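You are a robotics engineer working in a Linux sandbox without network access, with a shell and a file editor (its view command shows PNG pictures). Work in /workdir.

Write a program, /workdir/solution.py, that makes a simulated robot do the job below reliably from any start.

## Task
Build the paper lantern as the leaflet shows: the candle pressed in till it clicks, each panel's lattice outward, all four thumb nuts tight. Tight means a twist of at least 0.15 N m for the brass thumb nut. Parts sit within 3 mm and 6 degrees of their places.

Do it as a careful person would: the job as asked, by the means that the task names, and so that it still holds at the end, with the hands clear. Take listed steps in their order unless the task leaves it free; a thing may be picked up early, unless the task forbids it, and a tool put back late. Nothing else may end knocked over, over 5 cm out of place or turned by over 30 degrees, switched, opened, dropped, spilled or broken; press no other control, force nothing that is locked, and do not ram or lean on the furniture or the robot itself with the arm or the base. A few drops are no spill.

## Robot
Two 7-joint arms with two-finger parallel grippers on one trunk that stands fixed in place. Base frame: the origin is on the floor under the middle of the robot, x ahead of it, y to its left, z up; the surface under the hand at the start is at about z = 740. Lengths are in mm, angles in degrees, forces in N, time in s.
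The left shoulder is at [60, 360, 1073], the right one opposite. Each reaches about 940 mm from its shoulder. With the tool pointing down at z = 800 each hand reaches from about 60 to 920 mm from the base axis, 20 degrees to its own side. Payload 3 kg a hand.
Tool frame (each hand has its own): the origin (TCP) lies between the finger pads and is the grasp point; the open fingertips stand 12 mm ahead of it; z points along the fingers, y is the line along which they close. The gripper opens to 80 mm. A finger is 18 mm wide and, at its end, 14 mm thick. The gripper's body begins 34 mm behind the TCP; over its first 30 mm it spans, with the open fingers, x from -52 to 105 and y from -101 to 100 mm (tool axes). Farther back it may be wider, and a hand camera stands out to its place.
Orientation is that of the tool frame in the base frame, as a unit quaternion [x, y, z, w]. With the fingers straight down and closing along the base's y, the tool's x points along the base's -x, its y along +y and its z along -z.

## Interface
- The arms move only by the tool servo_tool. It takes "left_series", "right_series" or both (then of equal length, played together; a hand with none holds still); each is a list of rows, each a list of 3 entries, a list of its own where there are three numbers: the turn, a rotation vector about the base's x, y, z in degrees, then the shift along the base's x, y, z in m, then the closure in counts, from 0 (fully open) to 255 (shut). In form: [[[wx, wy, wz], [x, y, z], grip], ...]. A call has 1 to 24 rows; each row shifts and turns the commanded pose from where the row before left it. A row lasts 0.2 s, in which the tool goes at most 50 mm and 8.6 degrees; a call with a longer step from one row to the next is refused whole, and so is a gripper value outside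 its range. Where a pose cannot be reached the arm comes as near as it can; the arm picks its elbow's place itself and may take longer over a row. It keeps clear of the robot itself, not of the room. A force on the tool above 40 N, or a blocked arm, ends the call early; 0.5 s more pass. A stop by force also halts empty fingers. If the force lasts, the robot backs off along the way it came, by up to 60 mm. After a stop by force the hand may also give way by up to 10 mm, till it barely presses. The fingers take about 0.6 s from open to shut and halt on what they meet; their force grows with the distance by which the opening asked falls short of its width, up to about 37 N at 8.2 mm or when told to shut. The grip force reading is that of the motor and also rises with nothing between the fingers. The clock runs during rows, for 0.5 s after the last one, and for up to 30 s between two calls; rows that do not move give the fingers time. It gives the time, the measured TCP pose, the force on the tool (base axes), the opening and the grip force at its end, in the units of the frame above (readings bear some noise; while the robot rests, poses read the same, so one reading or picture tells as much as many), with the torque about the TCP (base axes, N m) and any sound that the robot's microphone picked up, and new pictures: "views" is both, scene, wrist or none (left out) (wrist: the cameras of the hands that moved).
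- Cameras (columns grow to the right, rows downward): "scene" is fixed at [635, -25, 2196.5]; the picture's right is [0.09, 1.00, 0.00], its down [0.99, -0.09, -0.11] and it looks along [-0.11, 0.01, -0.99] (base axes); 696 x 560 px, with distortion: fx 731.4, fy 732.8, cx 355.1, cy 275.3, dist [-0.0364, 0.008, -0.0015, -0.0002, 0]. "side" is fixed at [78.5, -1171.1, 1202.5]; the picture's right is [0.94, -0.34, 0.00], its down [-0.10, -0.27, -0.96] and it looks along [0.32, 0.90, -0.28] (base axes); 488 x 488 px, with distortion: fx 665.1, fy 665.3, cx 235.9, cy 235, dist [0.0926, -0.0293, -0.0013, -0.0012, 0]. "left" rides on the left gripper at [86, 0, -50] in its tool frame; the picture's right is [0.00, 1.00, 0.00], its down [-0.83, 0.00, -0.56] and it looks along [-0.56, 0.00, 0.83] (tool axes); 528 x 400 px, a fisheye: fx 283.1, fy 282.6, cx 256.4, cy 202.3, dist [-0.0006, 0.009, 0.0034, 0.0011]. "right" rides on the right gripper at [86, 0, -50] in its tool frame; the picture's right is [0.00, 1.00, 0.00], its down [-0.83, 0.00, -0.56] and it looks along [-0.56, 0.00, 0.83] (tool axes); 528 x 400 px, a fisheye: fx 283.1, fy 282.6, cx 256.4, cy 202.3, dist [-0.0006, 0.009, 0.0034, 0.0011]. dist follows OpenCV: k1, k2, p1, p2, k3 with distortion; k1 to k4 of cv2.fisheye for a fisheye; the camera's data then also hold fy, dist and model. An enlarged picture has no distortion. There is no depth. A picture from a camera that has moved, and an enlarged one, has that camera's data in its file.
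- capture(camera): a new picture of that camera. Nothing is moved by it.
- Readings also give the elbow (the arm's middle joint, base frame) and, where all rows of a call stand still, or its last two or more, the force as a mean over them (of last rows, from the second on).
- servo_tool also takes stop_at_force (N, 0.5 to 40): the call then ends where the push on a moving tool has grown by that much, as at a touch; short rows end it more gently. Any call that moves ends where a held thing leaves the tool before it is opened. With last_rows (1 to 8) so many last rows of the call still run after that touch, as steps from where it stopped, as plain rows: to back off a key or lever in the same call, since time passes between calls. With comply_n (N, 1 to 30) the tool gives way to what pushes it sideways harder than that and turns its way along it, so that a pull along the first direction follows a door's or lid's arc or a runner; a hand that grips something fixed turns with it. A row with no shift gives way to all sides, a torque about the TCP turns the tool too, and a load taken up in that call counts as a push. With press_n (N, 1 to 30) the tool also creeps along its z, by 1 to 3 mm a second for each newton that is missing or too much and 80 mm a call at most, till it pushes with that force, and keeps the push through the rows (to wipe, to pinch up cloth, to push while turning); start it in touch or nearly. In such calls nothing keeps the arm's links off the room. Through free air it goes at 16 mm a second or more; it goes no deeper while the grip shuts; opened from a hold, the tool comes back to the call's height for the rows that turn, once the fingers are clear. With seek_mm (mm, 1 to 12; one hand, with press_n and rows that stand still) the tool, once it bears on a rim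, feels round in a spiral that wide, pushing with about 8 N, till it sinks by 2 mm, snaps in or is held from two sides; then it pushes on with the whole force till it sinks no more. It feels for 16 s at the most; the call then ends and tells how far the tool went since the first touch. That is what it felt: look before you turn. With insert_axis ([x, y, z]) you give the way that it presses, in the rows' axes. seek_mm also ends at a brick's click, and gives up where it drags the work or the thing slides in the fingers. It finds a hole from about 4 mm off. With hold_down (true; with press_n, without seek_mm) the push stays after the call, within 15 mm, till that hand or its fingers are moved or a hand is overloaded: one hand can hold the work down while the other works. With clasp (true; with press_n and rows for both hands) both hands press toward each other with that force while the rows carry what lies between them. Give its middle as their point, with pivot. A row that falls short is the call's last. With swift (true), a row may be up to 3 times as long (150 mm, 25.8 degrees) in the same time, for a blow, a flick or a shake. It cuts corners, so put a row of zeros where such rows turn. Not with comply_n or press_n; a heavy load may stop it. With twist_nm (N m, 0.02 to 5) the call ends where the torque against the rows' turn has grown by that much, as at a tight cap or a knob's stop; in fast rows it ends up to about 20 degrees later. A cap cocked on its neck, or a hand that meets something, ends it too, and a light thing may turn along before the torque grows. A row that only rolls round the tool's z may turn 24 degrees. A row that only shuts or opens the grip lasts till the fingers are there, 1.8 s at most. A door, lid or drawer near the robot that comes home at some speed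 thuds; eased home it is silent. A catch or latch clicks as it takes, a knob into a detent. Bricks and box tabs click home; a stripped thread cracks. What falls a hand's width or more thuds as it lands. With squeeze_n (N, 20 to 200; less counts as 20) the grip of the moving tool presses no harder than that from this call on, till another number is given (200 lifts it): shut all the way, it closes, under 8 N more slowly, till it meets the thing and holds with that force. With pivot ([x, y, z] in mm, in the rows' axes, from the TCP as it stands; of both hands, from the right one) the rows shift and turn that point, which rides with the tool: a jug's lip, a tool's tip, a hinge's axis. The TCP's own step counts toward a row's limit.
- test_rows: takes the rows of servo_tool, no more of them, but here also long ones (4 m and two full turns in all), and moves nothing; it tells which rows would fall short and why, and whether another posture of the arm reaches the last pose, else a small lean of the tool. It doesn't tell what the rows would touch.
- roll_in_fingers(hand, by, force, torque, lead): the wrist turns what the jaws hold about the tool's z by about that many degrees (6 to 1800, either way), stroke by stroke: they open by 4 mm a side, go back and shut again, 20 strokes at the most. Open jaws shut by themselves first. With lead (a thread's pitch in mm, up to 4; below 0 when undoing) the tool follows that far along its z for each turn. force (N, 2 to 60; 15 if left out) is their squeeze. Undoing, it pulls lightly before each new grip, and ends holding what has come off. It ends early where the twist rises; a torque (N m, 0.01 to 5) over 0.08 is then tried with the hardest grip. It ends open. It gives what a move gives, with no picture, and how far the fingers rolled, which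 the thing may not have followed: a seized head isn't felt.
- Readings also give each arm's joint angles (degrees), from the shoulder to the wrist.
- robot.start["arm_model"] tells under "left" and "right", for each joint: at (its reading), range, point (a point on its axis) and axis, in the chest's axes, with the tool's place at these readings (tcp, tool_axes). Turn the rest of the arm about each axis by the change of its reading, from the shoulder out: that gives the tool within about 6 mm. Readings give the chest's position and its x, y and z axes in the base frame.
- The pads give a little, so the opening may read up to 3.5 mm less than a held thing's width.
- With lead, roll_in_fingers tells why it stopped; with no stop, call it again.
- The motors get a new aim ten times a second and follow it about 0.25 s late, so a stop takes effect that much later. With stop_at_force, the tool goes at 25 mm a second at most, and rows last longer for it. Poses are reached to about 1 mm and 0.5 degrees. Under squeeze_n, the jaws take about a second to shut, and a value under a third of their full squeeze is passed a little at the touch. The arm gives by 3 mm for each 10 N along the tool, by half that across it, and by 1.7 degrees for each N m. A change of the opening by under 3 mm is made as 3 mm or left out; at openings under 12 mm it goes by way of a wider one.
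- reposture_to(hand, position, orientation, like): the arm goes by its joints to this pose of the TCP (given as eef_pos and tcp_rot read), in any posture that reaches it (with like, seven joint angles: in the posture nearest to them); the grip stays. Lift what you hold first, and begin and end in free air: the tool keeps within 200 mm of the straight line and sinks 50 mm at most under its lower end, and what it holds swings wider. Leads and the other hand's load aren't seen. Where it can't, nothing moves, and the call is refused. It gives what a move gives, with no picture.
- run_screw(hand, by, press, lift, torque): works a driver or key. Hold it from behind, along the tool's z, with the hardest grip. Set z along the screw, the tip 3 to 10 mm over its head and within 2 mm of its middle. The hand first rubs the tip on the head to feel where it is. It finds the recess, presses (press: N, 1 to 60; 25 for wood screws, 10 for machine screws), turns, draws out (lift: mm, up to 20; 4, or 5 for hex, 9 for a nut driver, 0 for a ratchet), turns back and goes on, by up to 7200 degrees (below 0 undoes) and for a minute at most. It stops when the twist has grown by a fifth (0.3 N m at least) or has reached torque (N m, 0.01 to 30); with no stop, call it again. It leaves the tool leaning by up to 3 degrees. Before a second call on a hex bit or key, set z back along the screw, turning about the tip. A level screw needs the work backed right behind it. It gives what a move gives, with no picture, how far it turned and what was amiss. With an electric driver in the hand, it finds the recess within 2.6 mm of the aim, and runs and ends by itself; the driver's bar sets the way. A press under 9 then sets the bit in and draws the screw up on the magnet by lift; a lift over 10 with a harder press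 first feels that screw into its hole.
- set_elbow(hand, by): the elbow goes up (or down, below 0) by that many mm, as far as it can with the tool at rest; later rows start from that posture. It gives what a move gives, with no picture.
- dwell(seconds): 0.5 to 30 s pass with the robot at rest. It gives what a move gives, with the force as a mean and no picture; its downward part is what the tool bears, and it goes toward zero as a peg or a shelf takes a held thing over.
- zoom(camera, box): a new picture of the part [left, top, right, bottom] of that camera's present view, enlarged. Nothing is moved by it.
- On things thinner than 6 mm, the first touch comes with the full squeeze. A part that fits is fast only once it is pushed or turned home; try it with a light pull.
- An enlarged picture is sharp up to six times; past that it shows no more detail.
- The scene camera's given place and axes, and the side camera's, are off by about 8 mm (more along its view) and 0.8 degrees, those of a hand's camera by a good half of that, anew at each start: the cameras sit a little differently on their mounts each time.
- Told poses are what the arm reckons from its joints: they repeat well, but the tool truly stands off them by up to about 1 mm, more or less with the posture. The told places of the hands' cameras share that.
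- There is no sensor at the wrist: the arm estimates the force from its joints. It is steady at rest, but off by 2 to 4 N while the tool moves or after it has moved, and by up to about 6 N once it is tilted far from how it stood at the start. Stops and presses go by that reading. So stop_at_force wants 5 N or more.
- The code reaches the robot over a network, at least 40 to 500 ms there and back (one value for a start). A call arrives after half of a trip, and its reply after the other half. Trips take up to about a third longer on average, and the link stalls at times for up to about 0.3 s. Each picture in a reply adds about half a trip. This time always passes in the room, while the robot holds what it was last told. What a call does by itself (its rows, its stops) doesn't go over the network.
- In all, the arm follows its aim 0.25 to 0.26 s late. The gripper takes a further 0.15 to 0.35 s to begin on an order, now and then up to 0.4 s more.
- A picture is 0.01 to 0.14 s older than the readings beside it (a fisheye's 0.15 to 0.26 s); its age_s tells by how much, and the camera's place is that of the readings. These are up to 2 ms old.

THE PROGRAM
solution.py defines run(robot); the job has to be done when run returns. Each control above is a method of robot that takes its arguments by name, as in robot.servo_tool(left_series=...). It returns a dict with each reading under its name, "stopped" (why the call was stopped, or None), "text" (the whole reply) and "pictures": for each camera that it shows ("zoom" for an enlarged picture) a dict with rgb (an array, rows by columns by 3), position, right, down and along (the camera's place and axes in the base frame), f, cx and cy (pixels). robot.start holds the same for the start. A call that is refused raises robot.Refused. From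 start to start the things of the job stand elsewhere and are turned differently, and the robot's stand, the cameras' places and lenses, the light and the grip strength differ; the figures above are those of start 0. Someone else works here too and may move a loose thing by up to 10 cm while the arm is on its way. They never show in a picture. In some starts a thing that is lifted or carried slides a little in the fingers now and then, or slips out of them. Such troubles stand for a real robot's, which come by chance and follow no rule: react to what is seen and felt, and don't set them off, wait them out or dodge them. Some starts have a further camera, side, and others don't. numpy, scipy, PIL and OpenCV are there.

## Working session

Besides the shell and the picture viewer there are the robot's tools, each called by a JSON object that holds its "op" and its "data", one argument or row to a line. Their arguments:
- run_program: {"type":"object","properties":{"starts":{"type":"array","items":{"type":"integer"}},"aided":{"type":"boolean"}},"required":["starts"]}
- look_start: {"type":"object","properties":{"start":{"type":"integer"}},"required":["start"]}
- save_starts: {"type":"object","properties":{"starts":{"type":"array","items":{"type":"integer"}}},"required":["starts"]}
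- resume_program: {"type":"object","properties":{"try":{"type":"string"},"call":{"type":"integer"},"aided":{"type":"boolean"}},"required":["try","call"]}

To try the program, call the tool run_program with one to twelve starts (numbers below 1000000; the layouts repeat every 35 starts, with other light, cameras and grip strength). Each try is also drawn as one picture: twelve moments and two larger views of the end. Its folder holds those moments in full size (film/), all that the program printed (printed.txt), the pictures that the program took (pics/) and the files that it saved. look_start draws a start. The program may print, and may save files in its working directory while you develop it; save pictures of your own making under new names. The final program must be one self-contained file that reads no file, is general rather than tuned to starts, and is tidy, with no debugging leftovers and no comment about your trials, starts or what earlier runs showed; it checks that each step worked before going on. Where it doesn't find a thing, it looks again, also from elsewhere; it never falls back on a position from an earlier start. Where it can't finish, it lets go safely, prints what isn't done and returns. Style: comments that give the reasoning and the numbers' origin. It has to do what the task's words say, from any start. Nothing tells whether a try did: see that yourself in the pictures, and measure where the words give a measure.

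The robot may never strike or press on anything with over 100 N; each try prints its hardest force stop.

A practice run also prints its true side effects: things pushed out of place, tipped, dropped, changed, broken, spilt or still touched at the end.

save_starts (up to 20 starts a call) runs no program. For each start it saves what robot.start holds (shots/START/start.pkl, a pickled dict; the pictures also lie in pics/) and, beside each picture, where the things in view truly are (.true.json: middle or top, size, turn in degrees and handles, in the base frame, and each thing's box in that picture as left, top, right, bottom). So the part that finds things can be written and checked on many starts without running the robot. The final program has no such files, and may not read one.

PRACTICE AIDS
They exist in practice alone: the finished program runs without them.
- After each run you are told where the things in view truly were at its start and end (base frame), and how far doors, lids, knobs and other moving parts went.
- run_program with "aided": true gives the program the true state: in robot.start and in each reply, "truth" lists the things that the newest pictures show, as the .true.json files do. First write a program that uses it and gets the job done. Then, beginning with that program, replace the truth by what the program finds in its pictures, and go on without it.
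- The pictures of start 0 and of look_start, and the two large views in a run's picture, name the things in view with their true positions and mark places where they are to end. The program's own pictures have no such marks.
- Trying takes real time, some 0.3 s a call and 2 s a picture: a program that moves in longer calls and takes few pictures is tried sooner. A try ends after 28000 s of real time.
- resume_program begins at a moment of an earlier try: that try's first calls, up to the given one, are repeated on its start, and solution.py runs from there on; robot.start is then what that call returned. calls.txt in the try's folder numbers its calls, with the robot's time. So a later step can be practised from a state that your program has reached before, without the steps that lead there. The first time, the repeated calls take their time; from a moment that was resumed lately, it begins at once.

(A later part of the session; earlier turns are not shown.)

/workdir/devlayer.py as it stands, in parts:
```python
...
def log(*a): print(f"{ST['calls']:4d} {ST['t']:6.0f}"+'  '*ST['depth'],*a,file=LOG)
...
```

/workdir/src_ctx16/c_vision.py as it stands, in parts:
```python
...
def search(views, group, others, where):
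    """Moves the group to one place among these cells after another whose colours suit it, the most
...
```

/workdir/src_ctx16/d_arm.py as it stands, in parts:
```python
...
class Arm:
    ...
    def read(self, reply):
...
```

```bash
cd /workdir && for s in 149 24 150; do echo $s; grep told runs/071_start$s/log.txt | cut -c1-150; done
```

```text
149
   1      0 told right [-0.4   0.05  3.5 ] [-0.02 -0.03  0.02] base axes [ 2.   -0.4  -2.87] 0.238
   2      0 told left [-0.23  0.48 -0.52] [ 0.04 -0.09  0.04] base axes [ 0.1  -0.23  0.7 ] 0.176
   5      5   told right [-0.52  0.22  3.81] [ 0.03  0.01 -0.02] base axes [ 1.15 -0.53 -3.64] 0.235
   7      7   told right [-0.66  0.19  3.28] [-0.09 -0.01  0.02] base axes [ 2.   -0.67 -2.6 ] 0.232
   9     10   told right [-0.48 -0.17  3.07] [-0.06 -0.05  0.02] base axes [ 0.6  -0.47 -3.01] 0.252
  12     17   told left [-0.28  0.45 -0.77] [-0.08 -0.04 -0.04] base axes [ 0.25 -0.28  0.86] 0.187
  14     20   told left [-0.26  0.53 -0.43] [-0.01 -0.06  0.02] base axes [ 0.2  -0.26  0.66] 0.177
  16     23   told left [-0.73  0.07 -0.28] [-0.06  0.03  0.08] base axes [-0.   -0.73  0.29] 0.191
  19     35     told left [-0.38  0.23 -0.66] [0.05 0.04 0.04] base axes [ 0.29 -0.38  0.63] 0.185
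  21     38     told left [-0.72  0.6  -0.28] [-0.02 -0.02 -0.02] base axes [ 0.03 -0.79  0.57] 0.176
  23     42     told left [-0.63  0.31 -0.76] [0.07 0.03 0.04] base axes [ 0.51 -0.4   0.8 ] 0.174
  25     45     told left [-0.75  0.86 -0.34] [0.05 0.04 0.02] base axes [ 0.18 -0.89  0.77] 0.192
  27     49     told left [ 0.33  0.8  -0.32] [-0.04 -0.04 -0.03] base axes [ 0.11 -0.57  0.71] 0.164
  29     52     told left [ 0.53  0.1  -0.53] [-0.04 -0.04  0.03] base axes [-0.02 -0.57  0.5 ] 0.182
  34     66     told right [-0.83  0.42  3.81] [0.04 0.04 0.07] base axes [ 0.05 -0.82 -3.84] 0.257
  36     69     told right [-0.43 -0.23  3.33] [ 0.1  -0.02  0.03] base axes [ 1.58  0.74 -2.88] 0.252
  38     73     told right [-0.43  0.54  3.88] [-0.01  0.06  0.03] base axes [ 1.32 -2.32 -2.9 ] 0.26
  40     76     told right [-0.45 -0.31  3.59] [ 0.05 -0.08  0.01] base axes [ 1.65  0.78 -3.14] 0.245
  42     80     told right [0.79 0.04 3.84] [ 0.02 -0.12  0.08] base axes [-2.01  1.2  -3.14] 0.233
  44     83     told right [0.51 0.47 4.12] [-0.04 -0.05  0.12] base axes [-1.77 -2.12 -3.14] 0.242
24
   1      0 told right [ 0.9  -0.22 -0.03] [0.02 0.05 0.1 ] base axes [-0.2  0.9 -0.1] 0.253
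   2      0 told left [ 0.52 -2.35 -0.63] [-0.06  0.09  0.02] base axes [-2.3   0.53 -0.8 ] 0.186
   5      6   told right [ 0.83 -0.01  0.43] [-0.01  0.    0.12] base axes [ 0.1   0.83 -0.41] 0.233
   7      8   told right [ 0.2  -0.33 -0.41] [-0.18  0.06  0.13] base axes [-0.5   0.2   0.16] 0.246
   9     11   told right [0.39 0.24 0.05] [0.03 0.09 0.14] base axes [0.25 0.39 0.01] 0.223
  12     18   told left [ 0.99 -2.01 -0.43] [-0.04  0.02  0.09] base axes [-2.05  0.98 -0.09] 0.202
  14     21   told left [ 0.63 -1.7  -0.16] [-0.1  -0.02  0.13] base axes [-1.5   0.62 -0.83] 0.189
  16     23   told left [ 1.07 -1.96 -0.2 ] [0.01 0.03 0.13] base axes [-1.95  1.06 -0.29] 0.213
  19     30     told left [ 0.35 -2.27 -0.11] [-0.04  0.2   0.04] base axes [-2.25  0.35  0.35] 0.188
  21     34     told left [ 0.43 -1.92 -0.29] [0.05 0.05 0.03] base axes [-1.06  1.46 -0.84] 0.198
  23     37     told left [ 0.74 -1.43 -0.42] [-0.08 -0.11  0.07] base axes [-1.48 -0.6  -0.45] 0.202
  25     41     told left [-0.06 -2.03 -0.21] [-0.02  0.04 -0.05] base axes [-1.41  1.11 -0.96] 0.211
  27     44     told left [-0.53 -1.71 -0.49] [ 0.09 -0.05 -0.04] base axes [ 0.69  1.63 -0.56] 0.205
  29     48     told left [-0.38 -1.89  0.03] [-0.12 -0.16 -0.06] base axes [ 1.43 -0.71 -1.08] 0.211
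  34     62     told right [-0.03  0.08  0.09] [-0.    0.21  0.07] base axes [ 0.07 -0.03 -0.1 ] 0.226
  36     65     told right [0.71 0.24 0.22] [-0.04 -0.03  0.16] base axes [-0.16  0.77 -0.05] 0.246
  38     69     told right [-0.18 -0.53 -0.66] [0.01 0.03 0.04] base axes [-0.63  0.54  0.25] 0.229
  40     72     told right [0.44 0.14 0.41] [-0.12  0.02  0.12] base axes [ 0.01  0.56 -0.25] 0.243
  42     76     told right [0.01 0.39 0.27] [-0.06 -0.11  0.08] base axes [-0.29  0.38 -0.01] 0.253
  44     79     told right [-0.39 -0.26  0.2 ] [ 0.05 -0.1  -0.03] base axes [-0.15  0.37 -0.32] 0.246
150
   1      0 told right [ 0.5  -0.44 -0.42] [ 0.03 -0.02 -0.02] base axes [-0.6  0.5  0.1] 0.188
   2      0 told left [ 0.23 -0.41 -1.  ] [ 0.07  0.02 -0.06] base axes [-0.9   0.23  0.6 ] 0.162
   5      4   told right [ 0.4  -0.23 -0.31] [ 0.08 -0.05  0.01] base axes [-0.3   0.4   0.24] 0.175
   7      6   told right [-0.15 -0.24 -0.53] [-0.03  0.07  0.01] base axes [-0.5  -0.15  0.3 ] 0.16
   9      9   told right [-0.12 -0.34  0.09] [ 0.07 -0.06  0.01] base axes [-0.3  -0.12 -0.17] 0.189
  12     16   told left [ 0.17 -0.3  -0.65] [ 0.01  0.01 -0.04] base axes [-0.45  0.17  0.56] 0.177
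  14     18   told left [ 0.55 -0.18 -1.18] [-0.03  0.02 -0.03] base axes [-0.8   0.56  0.88] 0.172
  16     20   told left [ 0.51 -0.23 -0.53] [-0.04 -0.05  0.02] base axes [-0.35  0.51  0.46] 0.168
  19     26     told left [ 0.21 -0.45 -0.39] [ 0.05 -0.07  0.04] base axes [-0.41  0.21  0.43] 0.187
  21     29     told left [-0.34 -0.13 -0.89] [0.06 0.04 0.01] base axes [-0.69 -0.05  0.67] 0.163
  23     32     told left [ 0.79  0.67 -0.69] [ 0.06 -0.02  0.04] base axes [-0.64  0.49  0.95] 0.183
  25     36     told left [-0.23 -0.19 -1.12] [ 0.04  0.01 -0.07] base axes [-0.81  0.13  0.83] 0.183
  27     39     told left [-0.69  0.28 -0.16] [0.02 0.04 0.  ] base axes [-0.69  0.17  0.29] 0.192
  29     42     told left [ 0.09  0.99 -0.05] [-0.05 -0.02 -0.04] base axes [-0.76  0.26  0.6 ] 0.189
  34     55     told right [ 0.23 -1.02  0.12] [-0.08 -0.05 -0.01] base axes [-1.02  0.23 -0.02] 0.185
  36     58     told right [ 0.88 -0.17 -0.04] [-0.06 -0.04 -0.02] base axes [-0.59  0.67 -0.07] 0.19
  38     62     told right [-0.25 -0.38 -0.24] [-0.05  0.03  0.05] base axes [-0.45  0.26 -0.02] 0.167
  40     65     told right [ 0.49 -0.54  0.01] [ 0.08 -0.04  0.02] base axes [-0.63  0.18 -0.31] 0.167
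  42     68     told right [0.74 0.44 0.49] [ 0.05 -0.03  0.07] base axes [-0.97  0.16 -0.15] 0.19
  44     72     told right [-0.44  0.55  0.43] [-0.01  0.03  0.05] base axes [-0.82  0.02 -0.05] 0.176
```

```bash
cd /workdir && sed -n 1,420p src/g_job.py
```

```text
# ---------------------------------------------------------------------------------------------
# Taking a part and setting it down
# ---------------------------------------------------------------------------------------------

# Over its grip, where the hand stops to measure a part. A large one is checked again from close by.
HOVER = {"base": 150, "candle": 70, "post": 60, "panel": 60, "frame": 120, "nut": 70}
# How a part may lie in the fingers other than planned, along and about the tool's axes.
IN_HAND = {"base": (1.5, 0.5, 1, 1, 1, 3), "candle": (2, 0.4, 2, 0.5, 3, 0.5), "post": (2, 0.4, 1.5, 0.3, 2, 0.3),
           "panel": (0.7, 0.7, 0.3, 0.4, 0.5, 0.1), "frame": (1, 1, 1, 1, 1, 1), "nut": (1.5, 0.5, 1.5, 0, 0, 0)}
# With no more than this left to go, a part is in and may be let go.
# A nut that has caught its thread has some 5 mm to go, one on the stud's tip 7.
NEARLY_HOME = {"candle": 3, "post": 7, "panel": 20, "frame": 5, "nut": 6}
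# With less than this left to go, it has entered: one that stands on top gives by up to 8 mm.
ENTERED = {"post": 15, "panel": 118, "frame": 18}
# Between these, a part may be standing on the rim of its hole, or a nut on the stud's tip.
ON_THE_RIM = {"candle": (3, 11), "post": (14, 20), "nut": (6, 10)}
# Where a part is tried when it doesn't go in at the measured place.
NUDGES = [(0, 0), (0, 0), (1, 0), (-1, 0), (0, 1), (0, -1)]


class NoWay(Setback):
    """No grip takes a part from where it is to where it belongs."""


class Lost(Setback):
    """A part has left the fingers."""


class Regrip(Setback):
    """A part lies in the fingers so that it had better be put back and taken anew."""


class Misfit(Setback):
    """A part has been put back, as it doesn't go into its place."""


class GiveUp(Exception):
    """The job cannot be finished."""


class Fitter(Bench):
    def __init__(self, robot):
        super().__init__(robot)
        self.work_spot, self.way_made = None, False
        self.grip = self.origin = None   # of the part that was taken last
        self.tried = []

    def vacant(self, kind, places, holder):
        """Seats at those of these places in the holder that no other such part takes up."""
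        seats = [Seat(place, holder) for place in places]
        return lambda arm, thing: [seat for seat in seats if all(
            distance(seat.pose, other.pose) > 30 for other in self.of_kind(kind) if other.holder is holder and other is not thing)]

    def spare_seats(self, arm, thing):
        """Where else a post or a panel can stand, any way round, to be taken from there like the others."""
        stand, = self.of_kind(thing.kind + " stand")
        if thing.kind == "post":
            holders, turns = ((stand, POST_HOLES), (self.base, SOCKETS)), (0, 90, 180, 270)
        else:
            holders, turns = ((stand, PANEL_SLOTS),), (0, 180)
        return [seat for holder, places in holders for turn in turns
                for seat in self.vacant(thing.kind, [place @ pose(yaw=turn) for place in places], holder)(arm, None)]

    def plan(self, things, choices, seats):
        """The best arm, thing, grip and seat. seats: gives the seats for an arm and a thing."""
        plans = []
        for thing in things:
            obstacles = self.obstacles(thing)
            for arm in self.arms:
                if np.linalg.norm(thing.pose[:2, 3] - arm.shoulder[:2]) < 950:
                    plans += [(*plan, arm, thing)
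                              for plan in plans_for(arm, thing, choices, seats(arm, thing), obstacles, self.tried)]
        for _, grip, seat, arm, thing in sorted(plans, key=lambda plan: plan[0])[:12]:
            start, end, kind = thing.pose @ grip.start, seat.pose @ grip.place, thing.kind
            lifted, lined_up = raised(start, self.lift(thing)), raised(end, seat.heights(kind)[0])
            coming = route(arm, arm.aim, arm.pulled_in(raised(start, HOVER[kind])), grip.opening, self.obstacles())
            going = route(arm, lifted, lined_up, grip.width, self.obstacles(thing), thing, grip.place)
            if coming and going and self.use(arm).would_follow(coming, [start], going, [raised(end, -4)]):
                return arm, thing, grip, seat
        raise NoWay(f"no grip takes the {things[0].kind} to its place")

    def lift(self, thing):
        """How far a part has to rise to be free of what it stands in."""
        return LINE_UP[thing.kind][0] if thing.sits_in(self.base) else 25

    def inspect(self, arm, thing):
        """Measures a part from where the hand is; tells whether it is there."""
        view = arm.zoom(thing.corners(), 14)
        if not self.measure([view], thing):
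            return False
        if thing.kind == "post" and thing.holder:
            turn = groove_turn([view], thing, self.things)
            if turn is None:
                turn = self.look_over(arm, thing, groove_turn, [(turn, 1000, 86) for turn in (0, -90, 80)])
            thing.turn_round(turn)
        return True

    def look_over(self, arm, thing, judge, lookouts):
        """Looks at a part from one place after another till the views tell which way round it is."""
        views = []
        for lookout in lookouts:
            self.go(arm, arm.lookout(thing.middle(), *lookout))
            views = views * (thing.kind == "post") + [arm.zoom(thing.corners(), 14)]   # a post shows two faces at a time
            if not self.measure(views[-1:], thing):
                self.find_again(arm, thing)
                views = []
            turn = judge(views, thing, self.things)
            if turn is not None:
                return turn
        raise Setback(f"the views don't tell which way round the {thing.kind} is")

    def approach(self, things, choices, seats):
        """Brings a hand over one of the things, till the picture from there agrees with the plan."""
        measured, unseen = None, []
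        for _ in range(6):
            arm, thing, grip, seat = self.plan(things, choices, seats)
            kind, planned = thing.kind, thing.pose
            arm.open_to(grip.opening)
            hover = arm.pulled_in(raised(planned @ grip.start, HOVER[kind]))
            if np.linalg.norm(hover[:3, 3] - arm.aim[:3, 3]) > 10 or np.abs(turn_between(hover, arm.aim)).max() > 8:
                self.go(arm, hover)
            elif measured is thing:
                return arm, thing, grip, seat
            if not self.inspect(arm, thing):
                unseen.append(thing)
                if unseen.count(thing) == 3 and kind != "base":
                    self.miss(thing)
                    break
                self.find_again(arm, thing)
                if kind == "candle":   # its wick has to be looked for anew
                    raise Setback("the candle has been moved")
                continue
            measured = thing
            if distance(planned, thing.pose) < 2 and np.abs(turn_between(planned, thing.pose)).max() < 5:
                return arm, thing, grip, seat
        raise Setback(f"the {kind} doesn't stay where it is seen")

    def grasp(self, arm, thing, grip):
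        """Shuts the fingers on a part; gives the way out. One that leans is approached and drawn
        along its own lean, or it would drag its stand."""
        kind, target = thing.kind, thing.pose @ grip.start
        axis = thing.pose[:3, 2] if thing.holder else unit((0, 0, 1) - target[2, 1] * target[:3, 1])
        arm.steer_to(pose(*22 * axis) @ target, tolerance=0.7)
        if HOVER[kind] > 100 and not self.measure([arm.zoom(thing.corners())], thing, 3, 0.3):
            raise Setback(f"the {kind} is no longer where it was measured")
        if arm.feel_along(target[:3, 3] - arm.hand.pose[:3, 3], 8, 8):
            raise Setback(f"the fingers met something on their way to the {kind}")
        arm.open_to(0, squeeze_n=25 if kind == "candle" else 200)   # wax is spared the full grip
        width = arm.opening
        if abs(width - grip.width) > 3.5:
            arm.open_to(grip.opening)
            raise Setback(f"the fingers closed to {width} mm, not on the {kind}")
        return axis

    def take_hold(self, arm, thing, target):
        """The pads centre a part between them and square it; along them it stays as it stood."""
        offset = apply(inverse(target), arm.hand.pose[:3, 3]) * [1, 0, 1]
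        thing.holder, thing.place = arm.hand, pose(*-offset) @ inverse(self.grip.place)

    def take(self, things, choices, seats):
        """Picks one of the things up; gives the arm, the thing and its seat."""
        arm, thing, grip, seat = self.approach(things, choices, seats)
        target, height = thing.pose @ grip.start, self.lift(thing)
        self.tried.append((arm, thing, grip))
        axis = self.grasp(arm, thing, grip)
        self.grip, self.origin = grip, Seat(thing.home if thing.holder else thing.place, thing.holder)
        thing.aloft, thing.seats = False, [near for near in (seat, self.origin) if near.holder]
        self.take_hold(arm, thing, target)
        gripped_at = arm.aim
        arm.travel(line(gripped_at, pose(*height * axis) @ gripped_at, 8))
        middle = thing.middle()
        if thing.kind != "panel" and not (self.gauge_load(arm, thing) and middle[2] - thing.middle()[2] < 5):
            self.check_hold(arm)
            arm.feel_along(gripped_at[:3, 3] - arm.aim[:3, 3], 6)
            self.release(arm, thing, self.origin)
            raise Setback(f"the {thing.kind} did not lie in the fingers as it should")
        return arm, thing, seat

    def aimed(self, seat):
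        """The seat, shifted and turned with the posts around it, which have play in their sockets."""
        tops = np.array([apply(post.place, (0, 0, POST_LENGTH))[:2] for post in self.posts_at(seat)])
        if not len(tops):
            return seat.pose
        places = PITCH * np.sign(tops)
        a, b = places - places.mean(0), tops - tops.mean(0)
        turn = np.degrees(np.arctan2((a[:, 0] * b[:, 1] - a[:, 1] * b[:, 0]).sum(), (a * b).sum()))
        return self.base.pose @ pose(*(tops - places).mean(0)) @ turned(seat.place, turn)

    def posts_at(self, seat):
        return [post for post in self.of_kind("post")
                if post.holder is seat.holder is self.base and distance(post.pose, seat.pose) < 95]

    def look_across(self, arm, nut, sight):
        """One view hardly tells how far off a stud is, and the nut has to meet it within 1.5 mm.
        This is a second, from a quarter turn round; the nut has moved since, so it is masked."""
        start = arm.aim
        aside = min((turned(start, turn) for turn in (90, -90)), key=lambda T: abs(arm.wrist_turn(T) + 45))
        arm.travel(line(start, aside))
        view = arm.zoom(sight)
        view.screens.append(Thing("hand", nut.pose, solids=[drum(HAND, 18, (-1, 4)), drum(HAND, 27, (3, 18.5))]))
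        arm.travel(line(aside, start))
        return view

    def find_stud(self, views, post, frame):
        """A stud has 1.5 mm of play in the frame's hole, and bright streaks that pass for edges,
        so it is tried all round. Puts the post's model right under it."""
        hole = min((frame.pose @ pose(PITCH * i, PITCH * j) for i, j in CORNERS), key=lambda T: distance(T, post.pose))
        best = (0.0, post.pose)
        for offset in [(0, 0), *1.2 * np.array(CORNERS)]:
            stud = Thing("stud", pose(*hole[:2, 3] + offset, post.pose[2, 3], yaw_of(post.pose)))
            share = fit(views, [(stud, (0.7, 0.7, 0, 0, 0, 0))], self.others(post), 2)[0]
            best = max(best, (share, stud.pose), key=lambda entry: entry[0])
        post.pose = best[1]
        return best[0] > SEEN

    def line_up(self, arm, thing, seat):
        """Measures the held part and its seat in the same picture, so that the camera's errors
        cancel; tells for each of the two whether it is seen."""
        kind, holder, posts = thing.kind, seat.holder, self.posts_at(seat)
        # A panel shows badly here, and so does what the camera sees level, in shade against the
        # room: these have been gauged before.
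        gauged = kind == "panel" or (arm.aim @ MOUNT)[2, 2] > -0.35
        if kind == "panel" and posts:
            sight = np.concatenate([apply(post.pose, [(14 * i, 14 * j, z) for i, j in CORNERS for z in (100, STUD_TOP)])
                                    for post in posts])
        else:
            sight = np.r_[thing.corners(), apply(seat.pose, [(28 * i, 28 * j, 0) for i, j in CORNERS])]
        views = [self.look_across(arm, thing, sight)] if kind == "nut" else []
        views.append(arm.zoom(sight))
        if kind == "post" and not gauged:
            self.gauge(views, arm, thing)
        loose = posts + [frame for frame in self.of_kind("frame") if frame.holder is holder and frame is not thing]
        before = [(part, part.place) for part in (thing, holder, *loose)]
        for part in (holder, *loose):
            part.settle()
        unknowns = [(holder, (2, 2, 2 if len(views) > 1 else 0.4, 0, 0, 1))] + [(part, PLAY[part.kind]) for part in loose]
        if not gauged:
            unknowns.append((thing, IN_HAND[kind], arm.hand.pose))
        # What has play of its own would mislead, where the holder's edges show well enough.
        parts = [thing, holder] + [part for part in self.group(holder)[1:] if "candle" != part.kind and kind != "post"]
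        shares = dict(zip(parts, fit(views, unknowns, self.things, 4, parts)))
        held = shares[thing] > SEEN or (gauged and kind != "panel")
        there = max(shares[part] for part in posts or [holder]) > SEEN
        if kind == "nut":
            there = shares[loose[-1]] > 0.45 and self.find_stud(views, *loose)
        holder.settle()
        for part, place in before:
            if not (held if part is thing else there):
                part.place = place
        return held, there

    def gauge(self, views, arm, thing):
        """Fits a part to how it lies in the fingers, where it may have turned or slid down; gives
        the share of its edges that the views show, or 0 if that is too little."""
        kind, hand, start, best = thing.kind, arm.hand.pose, thing.pose, (0.0, thing.pose)
        wide = np.maximum(IN_HAND[kind], (4, 0, 4, 0, 4 * (kind != "nut"), 0))
        guesses = [(start, IN_HAND[kind], 3), (start, wide, 12)]
        guesses += [(raised(start, -slide), wide, 5) for slide in (7, 14, 21) if kind in SLIDERS]
        guesses += [(hand @ pose(pitch=turn) @ inverse(hand) @ start, wide, 12) for turn in (-20, 20) if kind == "panel"]
        for thing.pose, freedom, span in guesses:
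            share = fit(views, [(thing, freedom, hand)], self.things, span)[0]
            if share > max(SEEN, best[0] + 0.04):
                best = share, thing.pose
            if best[0] > (0.96 if kind in SLIDERS else 0.85):
                break
        thing.pose = best[1]
        return best[0]

    def views_of_load(self, arm, thing):
        views = [arm.zoom(np.r_[thing.corners(), thing.corners() - (0, 0, 18 * (thing.kind in SLIDERS))])]
        if thing.kind == "panel":   # its lower edge is seen end on
            end = 54 * np.sign(apply(inverse(thing.pose), views[0].camera[:3, 3])[0])
            views.append(arm.zoom(apply(thing.pose, [(end, -6, -18), (end, 6, -18), (end, 0, 45), (1.25 * end, 0, 0)])))
        return views

    def gauge_load(self, arm, thing):
        """Gauges a part from where the hand is. A panel is tried both ways round as well."""
        views = self.views_of_load(arm, thing)
        if thing.kind != "panel":
            return self.gauge(views, arm, thing)
        share, place = self.gauge(views, arm, thing), thing.place
        if share < 0.92:
            thing.place = place @ pose(yaw=180)
            if self.gauge(views, arm, thing) > share + 0.12:
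                self.origin.turn_round(180)
                raise Regrip("the panel's lattice is on its other face")
            thing.place = place
        return share

    def show_to_camera(self, arm, thing, seat):
        """Gauges a part against the bare table, where it shows well."""
        over, obstacles = raised(seat.pose @ inverse(thing.place), 190), self.obstacles(thing)
        if thing.kind == "panel":
            seen = apply(thing.place, [(x, y, z) for x in (-60, 60) for y in (-12, 12) for z in (0, 40, 80)])
            seen = seen[seen[:, 0] > seen[:, 0].mean()]   # the camera's end of it
        else:
            over = tool(*over[:2, 3], CLEAR_HEIGHT + 60, tool_yaw(over), -20)
            seen = apply(inverse(arm.hand.pose), thing.corners())

        def merit(T):
            clear = arm.reaches(T) and min(room(arm, T, arm.opening, obstacles),
                                           load_room(thing, T @ thing.place, obstacles)) > 15
            return self.backdrop(T, seen, self.table, self.others(thing)) + 2 * clear - (distance(T, over) + distance(T, arm.aim)) / 4000

        self.go(arm, max((pose(x, y) @ over for x in range(-180, 181, 60) for y in range(-180, 181, 60)), key=merit))
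        if not self.gauge_load(arm, thing):
            raise Setback(f"the {thing.kind} is not seen in the fingers")

    def square_up(self, arm, panel):
        """Seen edge on, a panel that has turned in the fingers looks much like one that has slid.
        It is stood on the table between loose fingers and taken anew. That leaves one unknown:
        where it is along its length."""
        grip, obstacles = self.grip, self.obstacles(panel)
        yaw = yaw_of(panel.pose) - arm.heading(panel.pose)
        for spot, _ in islice(self.free_spots(arm, panel), 12):
            upright = spot @ pose(yaw=yaw + arm.heading(spot))
            landing, square = upright @ inverse(panel.place), upright @ grip.place
            if min(column_room(arm, T, grip.opening, obstacles) for T in (landing, square)) > 10:
                break
        else:
            return
        self.go(arm, raised(landing, 25))
        arm.sink_to(raised(landing, -12), 5)
        self.check_hold(arm)
        arm.open_to(grip.opening)
        arm.travel(line(arm.aim, square, 8))
        arm.open_to(0)
        self.take_hold(arm, panel, square)
        self.rise(arm, 25)
        self.check_hold(arm)
        fit(self.views_of_load(arm, panel), [(panel, (8, 0.7, 0.3, 0.4, 0.2, 0.1))], self.things, 12)

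    def has_shifted(self, panel):
        """In the fingers, by more than its gauging errs."""
        planned, gauged = self.grip.place, inverse(panel.place)
        return abs(turn_between(planned, gauged)[1]) > 1.5 or abs(gauged[2, 3] - planned[2, 3]) > 2.5

    def lower(self, arm, thing, seat, nudge, again):
        """One go at setting the held part into its seat; tells whether it is in."""
        kind, heights = thing.kind, seat.heights(thing.kind)
        if kind == "panel" or (again and (seat.pose @ inverse(thing.place) @ MOUNT)[2, 2] > -0.35):
            self.show_to_camera(arm, thing, seat)
        if kind == "panel" and self.has_shifted(thing):
            self.square_up(arm, thing)
            self.show_to_camera(arm, thing, seat)
        target = seat.pose @ inverse(thing.place)
        self.go(arm, raised(target, heights[0]))
        for height in heights:
            if height != heights[0] and arm.sink_to(raised(target, height), 6) > 3:
                break
            if seat.holder is not None:
                held, there = self.line_up(arm, thing, seat)
                if not (held and there):
                    arm.travel(line(arm.aim, raised(arm.aim, heights[0] - height), 8))
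                    if not there:
                        self.find_again(arm, seat.holder)
                    elif kind != "panel" and not self.gauge_load(arm, thing):
                        raise Setback(f"the {kind} is not seen in the fingers")
                    return False
            target = self.aimed(seat) @ pose(*nudge) @ inverse(thing.place)
            arm.steer_to(raised(target, height), thing.place[:3, 3], 0.35 if seat.holder and height == heights[-1] else 1.2)
        else:
            if self.push_home(arm, thing, seat, target) and arm.reply["stopped"] and self.holds(arm):
                return True
        self.check_hold(arm)
        blocked = "forearm" in (arm.reply["stopped"] or "")
        arm.travel(line(arm.aim, raised(arm.aim, target[2, 3] + heights[0] - arm.hand.pose[2, 3]), 8))
        if blocked:
            raise Regrip(f"the {arm.name} forearm has no room at the {kind}'s place")
        return False

    def push_home(self, arm, thing, seat, target):
        """Lowers a part that has been lined up till it bears; tells whether it is in its seat then."""
        kind = thing.kind

        def left(force=6):
            return arm.sink_to(raised(target, -5), force) - 5

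        gap = left()
        if not seat.in_lantern:
            return gap < 6
        if kind == "candle" and gap > NEARLY_HOME[kind] and not arm.clicked:
            gap = left(16)   # its chamfer guides it in; if it has only slid in the fingers, this may click it in
        elif 4 < gap < ENTERED.get(kind, 0):   # but it rubs
            gap = left(10)
        if kind == "candle" and arm.clicked:
            return True
        if kind in ON_THE_RIM and ON_THE_RIM[kind][0] < gap < ON_THE_RIM[kind][1] and self.holds(arm):
            gap = self.feel_around(arm, thing, left)
        return gap < NEARLY_HOME[kind]

    def feel_around(self, arm, thing, left):
        """Tries a part all round, in steps so small that they do no harm if it has entered after all."""
        start, axes = arm.aim, pose(yaw=tool_yaw(arm.aim))[:3, :2]
        for step in ((-1.5, 0), (1.5, 0), (0, 1.5), (0, -1.5), (0, 0)):
            arm.travel([raised(arm.aim, 2.5), raised(pose(*axes @ step) @ start, 2.5)])
            gap = left(12 if thing.kind == "candle" else 6)
            if gap < ON_THE_RIM[thing.kind][0]:
                break
        return gap

    def holds(self, arm):
        """A post that has slid may hang by its stud."""
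        least = 2.5 if self.load(arm).kind == "post" else self.grip.width - 3.5
        return arm.opening > least and "left the tool" not in (arm.reply["stopped"] or "")

    def check_hold(self, arm):
        thing = self.load(arm)
        if thing is not None and not self.holds(arm):
            raise Lost(f"the {thing.kind} has slipped from the fingers")

    def put(self, arm, thing, seat):
        """Sets the held part into its seat, or else back where it came from."""
        for goal in (seat, self.origin):
            for count, nudge in enumerate(NUDGES):
                try:
                    done = self.lower(arm, thing, goal, nudge, count > 0)
                except Lost:
                    raise
                except Setback as setback:
```

```bash
cd /workdir && cat t_nut.py; grep -h -A12 "> lower" runs/067_start13[4-6]/log.txt | grep -v "^--" | sed -n 1,120p | cut -c1-210
```

```text
import glob,re,sys
for f in sorted(sum([glob.glob(f'runs/{r}_start*/log.txt') for r in sys.argv[1:]],[])):
    L=open(f).read().split('\n'); cur=None; out=[]
    for l in L:
        if '> lower' in l and ' nut(' in l and '914.0' in l.split('seat')[1]:
            cur=[l.split('lower')[1].split()[0][0]]; out.append(cur)
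        elif '> fit_nut' in l or '> look_for' in l: cur=None
        elif cur is not None:
            if 'sink_to' in l: cur.append('g%.1f'%(float(l.split('=>')[1])-5))
            elif 'stud:' in l: cur.append('s'+re.search(r'stud:([\d.]+) \| stud\((\S+ \S+)',l).expand(r'\1(\2)'))
            elif ' steer ' in l and not any(c[0]=='g' for c in cur): m=re.search(r'miss \[\s*(\S+)\s+(\S+)',l); cur.append('m%.1f'%(float(m[1])**2+float(m[2])**2)**.5+' st'+l.split()[-1])
            elif ' steer ' in l: q=float(l.split('q7')[1].split()[0]); cur.append('q%d'%q) if abs(q+45)>110 else 0
            elif ' roll ' in l: m=re.search(r'roll (.*?) (-?[\d.]+) (\d+) \[',l); cur.append('R'+('' if m[1]=='None' else m[1].split()[1][:4]+':')+str(int(float(m[2]))))
            elif 'twist' in l: cur.append('T'+l.split()[-1])
            elif '!!' in l: cur.append('!!')
    for c in out: print(f.split('/')[1].replace('_start',':'),*c)
  54    132     > lower  right base(659.6 139.8 764.4|0.0 -0.2 0.0) seat(435.0 -85.0 740.0|40.1 0.0 0.0) 0 0 False
  56    138       steer 1 miss [-0.02  0.5   0.62] lag [0.32 2.77 0.95] q7 -46.6 -79 stretch 384
  57    141       touch stopped in row 12   F [1.1, 1.1, -4.7] T [-0.18, 0.07, 0.1] o 43.4
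  57    141       sink_to right (434.5 -84.1 777.8|-64.6 -0.2 179.7) 6 => 4.78
  57    141     lower => True
  57    141   > release  right base(434.7 -84.8 739.8|40.0 -0.2 0.1) seat(435.0 -85.0 740.0|40.1 0.0 0.0)
  60    146   fit 1 base:0.98 | base(-0.9 1.3 -0.4|-0.1 0.0 0.0) 
  60    146   > calibrate  right
  70    166     fit 5 base:0.97 | base(0.1 0.4 0.0|-0.1 0.0 0.0) camera(0.2 -0.0 0.0|0.1 -0.1 -0.0) 
  70    166     fit 1 fingertips:1.00 | camera(0.0 0.0 0.0|-0.0 0.0 0.0) 
  70    166     fit 5 base:0.97 | base(-0.0 -0.0 0.0|-0.0 0.0 0.0) camera(0.0 0.0 -0.0|0.0 -0.0 0.0) 
  70    166     fit 1 fingertips:1.00 | camera(0.0 0.0 -0.0|0.0 0.0 0.0) 
  73    179   reposture right (400.0 -560.0 1120.0|180.0 0.0 180.0) => None
  99    247       > lower  right candle(478.6 198.4 782.0|84.2 89.7 61.7) seat(298.5 160.0 758.0|65.4 90.0 0.0) 0 0 False
 101    252         steer 1 miss [-0.05 -0.89 -0.2 ] lag [-0.29 -1.64  1.26] q7 47.0 0 stretch 473
 102    255         touch stopped in row 12   F [2.5, 1.8, 2.5] T [-0.32, 0.24, 0.23] o 34.9
 102    255         sink_to right (309.4 183.4 754.3|-114.6 14.4 -180.0) 6 => 4.92
 102    255       lower => True
 102    255     > release  right candle(298.8 160.6 758.0|-174.1 89.6 120.6) seat(298.5 160.0 758.0|65.4 90.0 0.0)
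 105    262 joints [ -3  26  71 123 -40  39  27] [-14 -30 -15 140  -8  69 -24]
 105    262 > fit_candle 
 107    272   reposture right (400.0 -560.0 1120.0|180.0 0.0 180.0) => None
 107    272   > look_over  left candle(298.5 160.0 758.0|65.4 90.0 0.0)  
 109    276     fit 1 candle:0.98 | candle(0.5 -0.9 -0.3|-0.0 0.0 0.0) 
 109    276     wick_turn  candle(299.2 159.3 758.0|65.3 90.0 0.0)  => 0
 109    276   look_over => 0
 123    304     > lower  right candle(298.7 159.8 783.4|89.6 89.4 24.4) seat(433.4 -84.1 772.5|115.1 0.0 0.0) 0 0 False
 125    310       fit 1 candle:0.58 base:0.86 | base(0.3 0.3 -1.0|-0.0 0.0 0.0) f125_22
 125    310       line_up  right candle(432.4 -85.1 800.4|115.2 -0.1 0.0) seat(433.4 -83.7 772.5|115.1 0.0 0.0) => True True
 131    318       steer 6 miss [-0.57 -0.32  0.52] lag [-0.01  0.6   0.09] q7 -74.5 -78 stretch 380
 132    321       touch stopped in row 8 (  F [0.9, 1.9, 1.6] T [-0.38, -0.01, 0.14] o 35.5
 132    321       sink_to right (433.2 -83.1 802.5|-64.7 44.7 -179.7) 6 => 10.58
 133    323       touch stopped in row 7 (  F [2.4, 2.0, 4.1] T [-0.46, 0.09, 0.19] o 35.5
 133    323       sink_to right (433.2 -83.1 802.5|-64.7 44.7 -179.7) 16 => 5.28
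 133    323     lower => True
 133    323   > release  right candle(434.2 -84.4 772.8|115.1 -0.2 0.0) seat(433.4 -83.7 772.5|115.1 0.0 0.0)
 135    327   > press_candle  right candle(433.4 -83.7 772.5|115.1 0.0 0.0)
 139    336     fit 1 candle:0.98 base:0.68 | base(-1.9 0.2 1.0|-0.1 0.0 0.0) candle(-0.5 0.9 1.0|-0.1 0.1 0.4) 
 140    338     steer 1 miss [-0.15  0.77 -0.1 ] lag [0.22 0.42 0.26] q7 -22.4 0 stretch 376
 161    388     > lower  right post(700.6 -120.2 793.4|55.5 0.4 -0.1) seat(424.4 -169.3 770.0|40.0 0.0 0.0) 0 0 False
 163    393       fit 1 post:1.00 | post(-0.3 0.1 0.2|-0.2 -0.2 0.1) 
 163    393       fit 1 post:1.00 base:0.98 | base(2.4 -0.3 -0.4|-0.1 0.0 0.0) post(-0.0 -0.0 -0.0|-0.1 -0.0 0.0) 
 163    393       line_up  right post(423.5 -169.3 814.8|39.7 -0.2 -0.1) seat(426.4 -168.0 770.0|39.9 0.0 0.0) => True True
 164    395       steer 1 miss [-0.48  0.7   0.38] lag [ 0.82  0.26 -0.15] q7 -19.8 -13 stretch 333
 165    398       sink_to right (426.6 -167.9 915.4|-139.7 0.1 -179.9) 6 => 0.12
 166    398       fit 1 post:0.98 | post(0.0 -0.0 -0.0|-0.1 0.1 -0.0) 
 166    398       fit 1 post:0.98 base:0.98 | base(-0.0 -0.3 -0.5|-0.0 0.0 0.0) post(0.0 -0.0 -0.0|-0.1 0.0 -0.0) 
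 166    398       line_up  right post(427.0 -168.1 793.9|39.4 -0.0 -0.1) seat(426.5 -168.3 770.0|39.9 0.0 0.0) => True True
 170    404       steer 4 miss [ 0.12 -0.02 -0.19] lag [-0.13  0.27 -0.11] q7 -18.6 -13 stretch 328
 171    407       touch stopped in row 11   F [1.2, 2.2, 3.2] T [-0.28, -0.05, 0.08] o 20.0
 171    407       sink_to right (426.5 -168.3 886.4|-139.6 0.2 -179.9) 6 => 5.19
 171    407     lower => True
 187    435     > lower  left post(649.7 -87.1 790.8|-124.3 -0.1 -0.4) seat(441.8 0.9 770.0|-140.1 0.0 0.0) 0 0 False
 189    439       fit 1 post:0.99 | post(-0.4 0.0 -0.4|-0.1 0.8 -0.0) 
 189    439       fit 1 post:0.99 base:0.96 | base(-0.9 -0.1 -0.7|0.3 0.0 0.0) post(0.1 -0.0 -0.2|-0.0 0.1 -0.0) 
 189    439       line_up  left post(440.1 1.0 811.8|-140.2 0.8 -0.5) seat(440.8 0.3 770.0|-139.9 0.0 0.0) => True True
 190    441       steer 1 miss [-0.55 -0.43  0.22] lag [-0.39  0.43  1.86] q7 -94.9 -97 stretch 443
 191    444       sink_to left (441.3 0.9 917.2|40.3 1.0 180.0) 6 => 0.08
 192    444       fit 1 post:0.99 | post(-0.0 0.0 -0.1|-0.1 0.0 0.0) 
 192    444       fit 1 post:0.99 base:0.91 | base(-0.1 0.2 -0.8|0.0 0.0 0.0) post(-0.0 -0.0 0.0|-0.1 0.0 -0.0) 
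 192    444       line_up  left post(439.6 0.6 793.7|-139.9 -0.2 -0.3) seat(440.5 0.3 770.0|-139.9 0.0 0.0) => True True
 198    452       steer 6 miss [0.22 0.2  0.09] lag [0.   0.52 2.1 ] q7 -93.8 -96 stretch 440
 199    455       touch stopped in row 11   F [-1.4, -2.3, 0.0] T [0.37, -0.14, 0.05] o 20.0
 199    455       sink_to left (441.1 0.9 888.3|40.5 1.0 180.0) 6 => 3.91
 199    455     lower => True
 212    476     > lower  left post(685.4 -36.9 792.0|-34.3 0.4 0.1) seat(349.0 -76.8 770.0|-50.1 0.0 0.0) 0 0 False
 214    482       fit 1 post:0.94 | post(0.1 -0.1 -0.2|-0.0 0.1 -0.1) 
 214    482       fit 1 post:0.94 | post(-1.2 -0.2 -0.7|-0.0 1.0 -0.1) 
 214    482       fit 1 post:0.77 | post(1.2 -0.2 -0.0|-0.0 -0.8 -0.1) 
 214    482       fit 1 post:0.60 | post(1.2 -0.2 1.0|-0.0 -0.7 -0.1) f214_24
 214    482       fit 1 post:0.61 | post(0.2 -0.3 2.9|-0.0 -0.1 -0.1) f214_25
 214    482       fit 1 post:0.93 base:0.94 | base(0.5 -0.3 -1.2|0.1 0.0 0.0) post(0.0 -0.0 -0.0|-0.0 0.0 -0.0) 
 214    482       line_up  left post(349.4 -77.6 812.4|-49.8 -0.0 -0.3) seat(349.6 -76.8 770.0|-50.0 0.0 0.0) => True True
 215    485       steer 1 miss [ 0.7   0.36 -1.46] lag [-0.39  0.18 -0.04] q7 8.8 7 stretch 440
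 216    488       sink_to left (349.2 -76.5 915.7|130.0 0.4 179.9) 6 => -0.54
 217    488       fit 1 post:0.95 | post(-0.1 -0.0 -0.2|0.0 -0.2 0.0) 
 217    488       fit 1 post:0.95 | post(-0.2 -0.0 0.1|0.0 -0.0 0.0) 
 217    488       fit 1 post:0.76 | post(-0.0 -0.1 0.2|0.0 -0.3 -0.0) 
 244    551     > lower  right post(733.6 -70.7 792.3|145.0 0.1 0.6) seat(518.7 -91.1 770.0|130.2 0.0 0.0) 0 0 False
 246    555       fit 1 post:0.98 | post(0.1 0.1 0.2|-0.0 -0.2 0.2) 
 246    555       fit 1 post:0.96 base:0.95 | base(-0.3 0.4 -0.1|-0.1 0.0 0.0) post(0.0 0.0 -0.0|0.0 -0.0 0.0) 
 246    555       line_up  right post(517.8 -92.5 813.6|130.3 0.2 0.6) seat(518.2 -91.2 770.0|130.1 0.0 0.0) => True True
 248    558       steer 2 miss [-0.4   0.05 -0.08] lag [-0.15  0.88 -0.1 ] q7 -0.1 -10 stretch 447
 249    561       sink_to right (517.7 -91.4 916.1|-139.8 0.4 -179.9) 6 => -0.32
 250    561       fit 1 post:0.97 | post(0.1 0.1 0.1|-0.1 -0.0 -0.0) 
 250    561       fit 1 post:0.98 base:0.93 | base(-0.3 0.1 0.1|-0.0 0.0 0.0) post(-0.0 0.0 0.0|-0.1 0.0 -0.0) 
 250    561       line_up  right post(517.9 -91.2 793.8|130.2 0.1 0.1) seat(517.9 -91.4 770.0|130.0 0.0 0.0) => True True
 256    570       steer 6 miss [ 0.05  0.28 -0.15] lag [-0.46  0.68  0.33] q7 2.9 -10 stretch 444
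 257    573       touch stopped in row 11   F [1.9, 1.1, 3.9] T [-0.18, -0.01, 0.06] o 20.0
 257    573       sink_to right (517.6 -91.5 887.1|-139.7 0.4 -179.9) 6 => 5.15
 257    573     lower => True
 273    604     > lower  left panel(541.6 343.2 772.1|-87.6 0.4 2.1) seat(394.9 -37.7 770.0|-140.1 0.0 0.0) 0 0 False
 276    607       fit 2 panel:0.93 | panel(0.3 0.0 0.1|0.0 -0.2 0.0) 
 276    607       fit 2 panel:0.94 | panel(-0.2 -0.0 2.3|0.0 -0.9 0.1) 
 276    607       fit 2 panel:0.93 | panel(0.3 0.0 7.0|0.0 -0.3 0.0) 
 276    607       fit 2 panel:0.90 | panel(1.0 0.1 11.4|0.0 0.5 -0.0) 
 276    607       fit 2 panel:0.90 | panel(1.4 0.2 16.5|0.0 1.1 -0.1) 
 276    607       fit 2 panel:0.85 | panel(-34.8 0.1 7.0|-0.1 16.4 0.2) 
 276    607       fit 2 panel:0.84 | panel(40.1 0.1 11.2|0.0 -19.9 0.0) 
 276    607       gauge_load  left panel(451.9 141.4 959.2|-140.2 -0.3 0.3) => 0.93
 278    611       fit 1 panel:0.98 base:0.88 post:0.96 post:0.88 post:0.90 post:1.00 | base(0.2 -0.5 -0.7|0.2 0.0 0.0) post(0.3 -0.2 -0.7|0.6 0.1 -0.0) post(1.1 -0.3 -0.7|-0.8 -0.1 -0.2) 
 278    611       line_up  left panel(392.6 -38.4 927.7|-140.1 0.0 0.3) seat(395.1 -38.1 770.0|-139.9 0.0 0.0) => True True
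 280    614       steer 2 miss [-0.88 -0.12  0.55] lag [1.28 0.14 0.4 ] q7 -91.2 -92 stretch 467
 281    617       sink_to left (406.3 -28.5 1018.3|40.3 -0.2 -180.0) 6 => -0.33
 287    625     > lower  left panel(394.8 -38.8 927.8|-139.6 0.1 0.4) seat(395.2 -38.5 770.0|-139.9 0.0 0.0) 0 0 True
 290    627       fit 2 panel:0.92 | panel(0.6 -0.0 0.1|0.0 -0.2 0.0) 
 290    627       fit 2 panel:0.92 | panel(-2.3 -0.2 6.8|0.0 1.7 -0.1) 
 290    627       fit 2 panel:0.92 | panel(1.0 -0.0 5.5|0.0 0.3 0.0) 
 290    627       fit 2 panel:0.90 | panel(1.5 0.1 10.3|0.0 0.9 -0.0) 
 290    627       fit 2 panel:0.90 | panel(2.0 0.1 15.0|0.0 1.7 -0.1) 
 290    627       fit 2 panel:0.87 | panel(-35.0 0.0 8.1|-0.1 16.3 0.3) 
 290    627       fit 2 panel:0.92 | panel(34.9 -0.3 15.4|-0.0 -17.0 -0.2) 
 290    627       fit 2 panel:0.73 | panel(-0.1 0.8 -0.0|0.1 -0.0 -0.1) 
 290    627       fit 2 panel:0.74 | panel(0.2 0.8 -0.5|0.0 -1.3 -0.1) 
 290    627       fit 2 panel:0.70 | panel(-3.1 0.7 -0.8|0.1 1.4 -0.2) f290_27
 290    627       fit 2 panel:0.67 | panel(-5.2 0.6 1.0|0.1 2.7 -0.3) f290_28
 290    627       fit 2 panel:0.68 | panel(-7.5 0.6 2.2|0.1 3.8 -0.3) f290_29
 315    677     > lower  left panel(662.9 346.7 772.8|-87.6 -0.1 -2.1) seat(387.7 -122.6 770.0|-49.9 0.0 0.0) 0 0 False
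 318    682       fit 2 panel:1.00 | panel(-0.9 -0.2 -0.2|-0.1 -0.1 -0.1) 
 318    682       gauge_load  left panel(567.5 57.7 958.4|-49.9 -0.2 -0.4) => 1.00
```

```bash
cd /workdir && cat > t_miss.py <<'EOF'
import glob,re,sys,collections
import numpy as np
tot=collections.Counter(); gaps=collections.defaultdict(list)
for f in sorted(sum([glob.glob(f'runs/{r}_start*/log.txt') for r in sys.argv[1:]],[])):
    L=open(f).read().split('\n'); cur=None; row=collections.defaultdict(str)
    for l in L:
        m=re.search(r'> lower  (\w+) (\w+)\(.*seat\((\S+) (\S+) ([\d.]+)\|.*\) (\S+) (\S+) (True|False)',l)
        if m:
            z=float(m[5]); cur=dict(arm=m[1],kind=m[2],again=m[8]=='True',g=[],ok=z>769 and (m[2]!='nut' or z>900))
        elif cur and 'sink_to' in l: cur['g'].append(float(l.split('=>')[1])-5)
        elif cur and ('lower =>' in l or '!! lower' in l):
            r='lower => True' in l
            if cur['ok']:
                row[cur['kind']]+=(cur['arm'][0].upper() if r else cur['arm'][0])+('' if cur['kind']!='nut' else str(len(cur['g'])))
                if not cur['again']: tot[cur['kind'],r]+=1
                if r and cur['g']: gaps[cur['kind'],cur['arm']].append(cur['g'][-1])
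                if cur['kind']=='nut' and not cur['again']: tot['nut felt',len(cur['g'])>1]+=1
            cur=None
    print(f.split('/')[1],dict(row))
print(sorted(tot.items()))
for k,v in sorted(gaps.items()): print(k,len(v),np.percentile(v,(5,25,50,75,95)).round(2))
EOF
python3 t_miss.py 062 066 067
```

```text
062_start110 {'candle': 'R', 'post': 'RRRR', 'panel': 'LRlLlllL', 'frame': 'L', 'nut': 'R1R1R1l0R1'}
062_start111 {'candle': 'R', 'post': 'LRLR', 'panel': 'LRLllllllllllllL', 'frame': 'L', 'nut': 'R3R1R1R1'}
062_start112 {'candle': 'R', 'post': 'RRRR', 'panel': 'LLLL', 'frame': 'L', 'nut': 'R1R1R1R1'}
062_start113 {'candle': 'R', 'post': 'LRLR', 'panel': 'LLLL', 'frame': 'L', 'nut': 'R1R1R1R1'}
062_start114 {'candle': 'L', 'post': 'LRLR', 'panel': 'RLLL', 'frame': 'L', 'nut': 'R1R1L1R1'}
062_start115 {'candle': 'R', 'post': 'LRRR', 'panel': 'RLRL', 'frame': 'L', 'nut': 'R1R1R1R1'}
062_start116 {'candle': 'R', 'post': 'RRRR', 'panel': 'RLrRL', 'frame': 'L', 'nut': 'R1R1R1R1'}
062_start117 {'candle': 'R', 'post': 'RRRR', 'panel': 'rrrrrr'}
062_start118 {'candle': 'R', 'post': 'RRRR', 'panel': 'LLRL', 'frame': 'L', 'nut': 'R1R1R1R1'}
062_start119 {'candle': 'R', 'post': 'RRRR', 'panel': 'LLLL', 'frame': 'L', 'nut': 'R1R1L1r0R1'}
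062_start120 {'candle': 'R', 'post': 'RRRR', 'panel': 'LRRL', 'frame': 'L', 'nut': 'R1R1R1R1'}
062_start121 {'candle': 'R', 'post': 'RRRR', 'panel': 'LLLL', 'frame': 'L', 'nut': 'R1L1R1R1'}
066_start122 {'candle': 'rR', 'post': 'RLLR', 'panel': 'LLLL', 'frame': 'L', 'nut': 'R1R2L1L1'}
066_start123 {'candle': 'R', 'post': 'LRRR', 'panel': 'LLLL', 'frame': 'L', 'nut': 'R1R1R1R1'}
066_start124 {'candle': 'R', 'post': 'RRRR', 'panel': 'LLLL', 'frame': 'L', 'nut': 'R1R1L1R1'}
066_start125 {'candle': 'R', 'post': 'RRRR', 'panel': 'LLLL', 'frame': 'L', 'nut': 'R1R1R1R1'}
066_start126 {'candle': 'R', 'post': 'RRRR', 'panel': 'lLLLL', 'frame': 'L', 'nut': 'r0R1R1R1'}
066_start127 {'candle': 'R', 'post': 'RRRL', 'panel': 'LRRL', 'frame': 'L', 'nut': 'R1R1R1R1'}
066_start128 {'candle': 'R', 'post': 'RRRR', 'panel': 'lllllllLLLL', 'frame': 'lL', 'nut': 'L1R3R1R1'}
066_start129 {'candle': 'L', 'post': 'RRRR', 'panel': 'LRLL', 'frame': 'L', 'nut': 'R1R1R1R1'}
066_start130 {'candle': 'R', 'post': 'RRRR', 'panel': 'LLLL', 'frame': 'L', 'nut': 'R1R1r6R3R1'}
066_start131 {'candle': 'R', 'post': 'LRLR', 'panel': 'LLLR', 'frame': 'L', 'nut': 'R1R1r0R1R1'}
066_start132 {'candle': 'L', 'post': 'RRRR', 'panel': 'LLLL', 'frame': 'L', 'nut': 'R1R1R1R1'}
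066_start133 {}
067_start134 {'candle': 'R', 'post': 'RLLR', 'panel': 'lLLLL', 'frame': 'L', 'nut': 'R1R1L1L1'}
067_start135 {'candle': 'rR', 'post': 'RRRR', 'panel': 'LRLL', 'frame': 'rR', 'nut': 'R1R1R1L1'}
067_start136 {'candle': 'R', 'post': 'RRRR', 'panel': 'LlLLL', 'frame': 'L', 'nut': 'R1R1L1R1'}
067_start137 {'candle': 'R', 'post': 'RRRR', 'panel': 'LLLL', 'frame': 'L', 'nut': 'R1R1R1R1'}
067_start138 {'candle': 'R', 'post': 'RRRR', 'panel': 'LLLR', 'frame': 'L', 'nut': 'R1R1R1R1'}
067_start139 {'candle': 'L', 'post': 'RRR'}
067_start140 {'candle': 'R', 'post': 'RRRR', 'panel': 'LLLL', 'frame': 'L', 'nut': 'L1R1R1R1'}
067_start141 {'candle': 'R', 'post': 'LRRR', 'panel': 'LLLL', 'frame': 'L', 'nut': 'R1R1R1R1'}
067_start142 {'candle': 'R', 'post': 'LRRR', 'panel': 'LRRL', 'frame': 'L', 'nut': 'R1R1r0R1R1'}
067_start143 {'candle': 'R', 'post': 'RRRR', 'panel': 'LRLL', 'frame': 'L', 'nut': 'L1R1R1R1'}
067_start144 {'candle': 'R', 'post': 'RRRR', 'panel': 'lLLLL', 'frame': 'lL', 'nut': 'r0r0r0R1R3R1r0R1'}
067_start145 {'candle': 'R', 'post': 'RRRR', 'panel': 'LrrRLL', 'frame': 'L', 'nut': 'R1R1R1L1'}
[(('candle', False), 2), (('candle', True), 33), (('frame', False), 3), (('frame', True), 32), (('nut', False), 10), (('nut', True), 129), (('nut felt', False), 134), (('nut felt', True), 5), (('panel', False), 13), (('panel', True), 123), (('post', True), 139)]
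('candle', 'left') 4 [0.09 0.33 0.52 0.62 0.63]
('candle', 'right') 31 [-0.15  0.3   0.41  0.56  0.97]
('frame', 'left') 32 [-1.4  -1.17 -0.85 -0.5  -0.38]
('frame', 'right') 1 [-1.31 -1.31 -1.31 -1.31 -1.31]
('nut', 'left') 14 [4.41 4.67 4.98 5.19 5.43]
('nut', 'right') 117 [4.48 4.74 4.9  5.07 5.28]
('panel', 'left') 112 [-0.42 -0.21 -0.1   0.15  0.67]
('panel', 'right') 20 [-0.44 -0.21 -0.06  0.1   0.27]
('post', 'left') 17 [-1.31 -1.   -0.64 -0.57 -0.23]
('post', 'right') 122 [-1.47 -1.02 -0.8  -0.58 -0.14]
```

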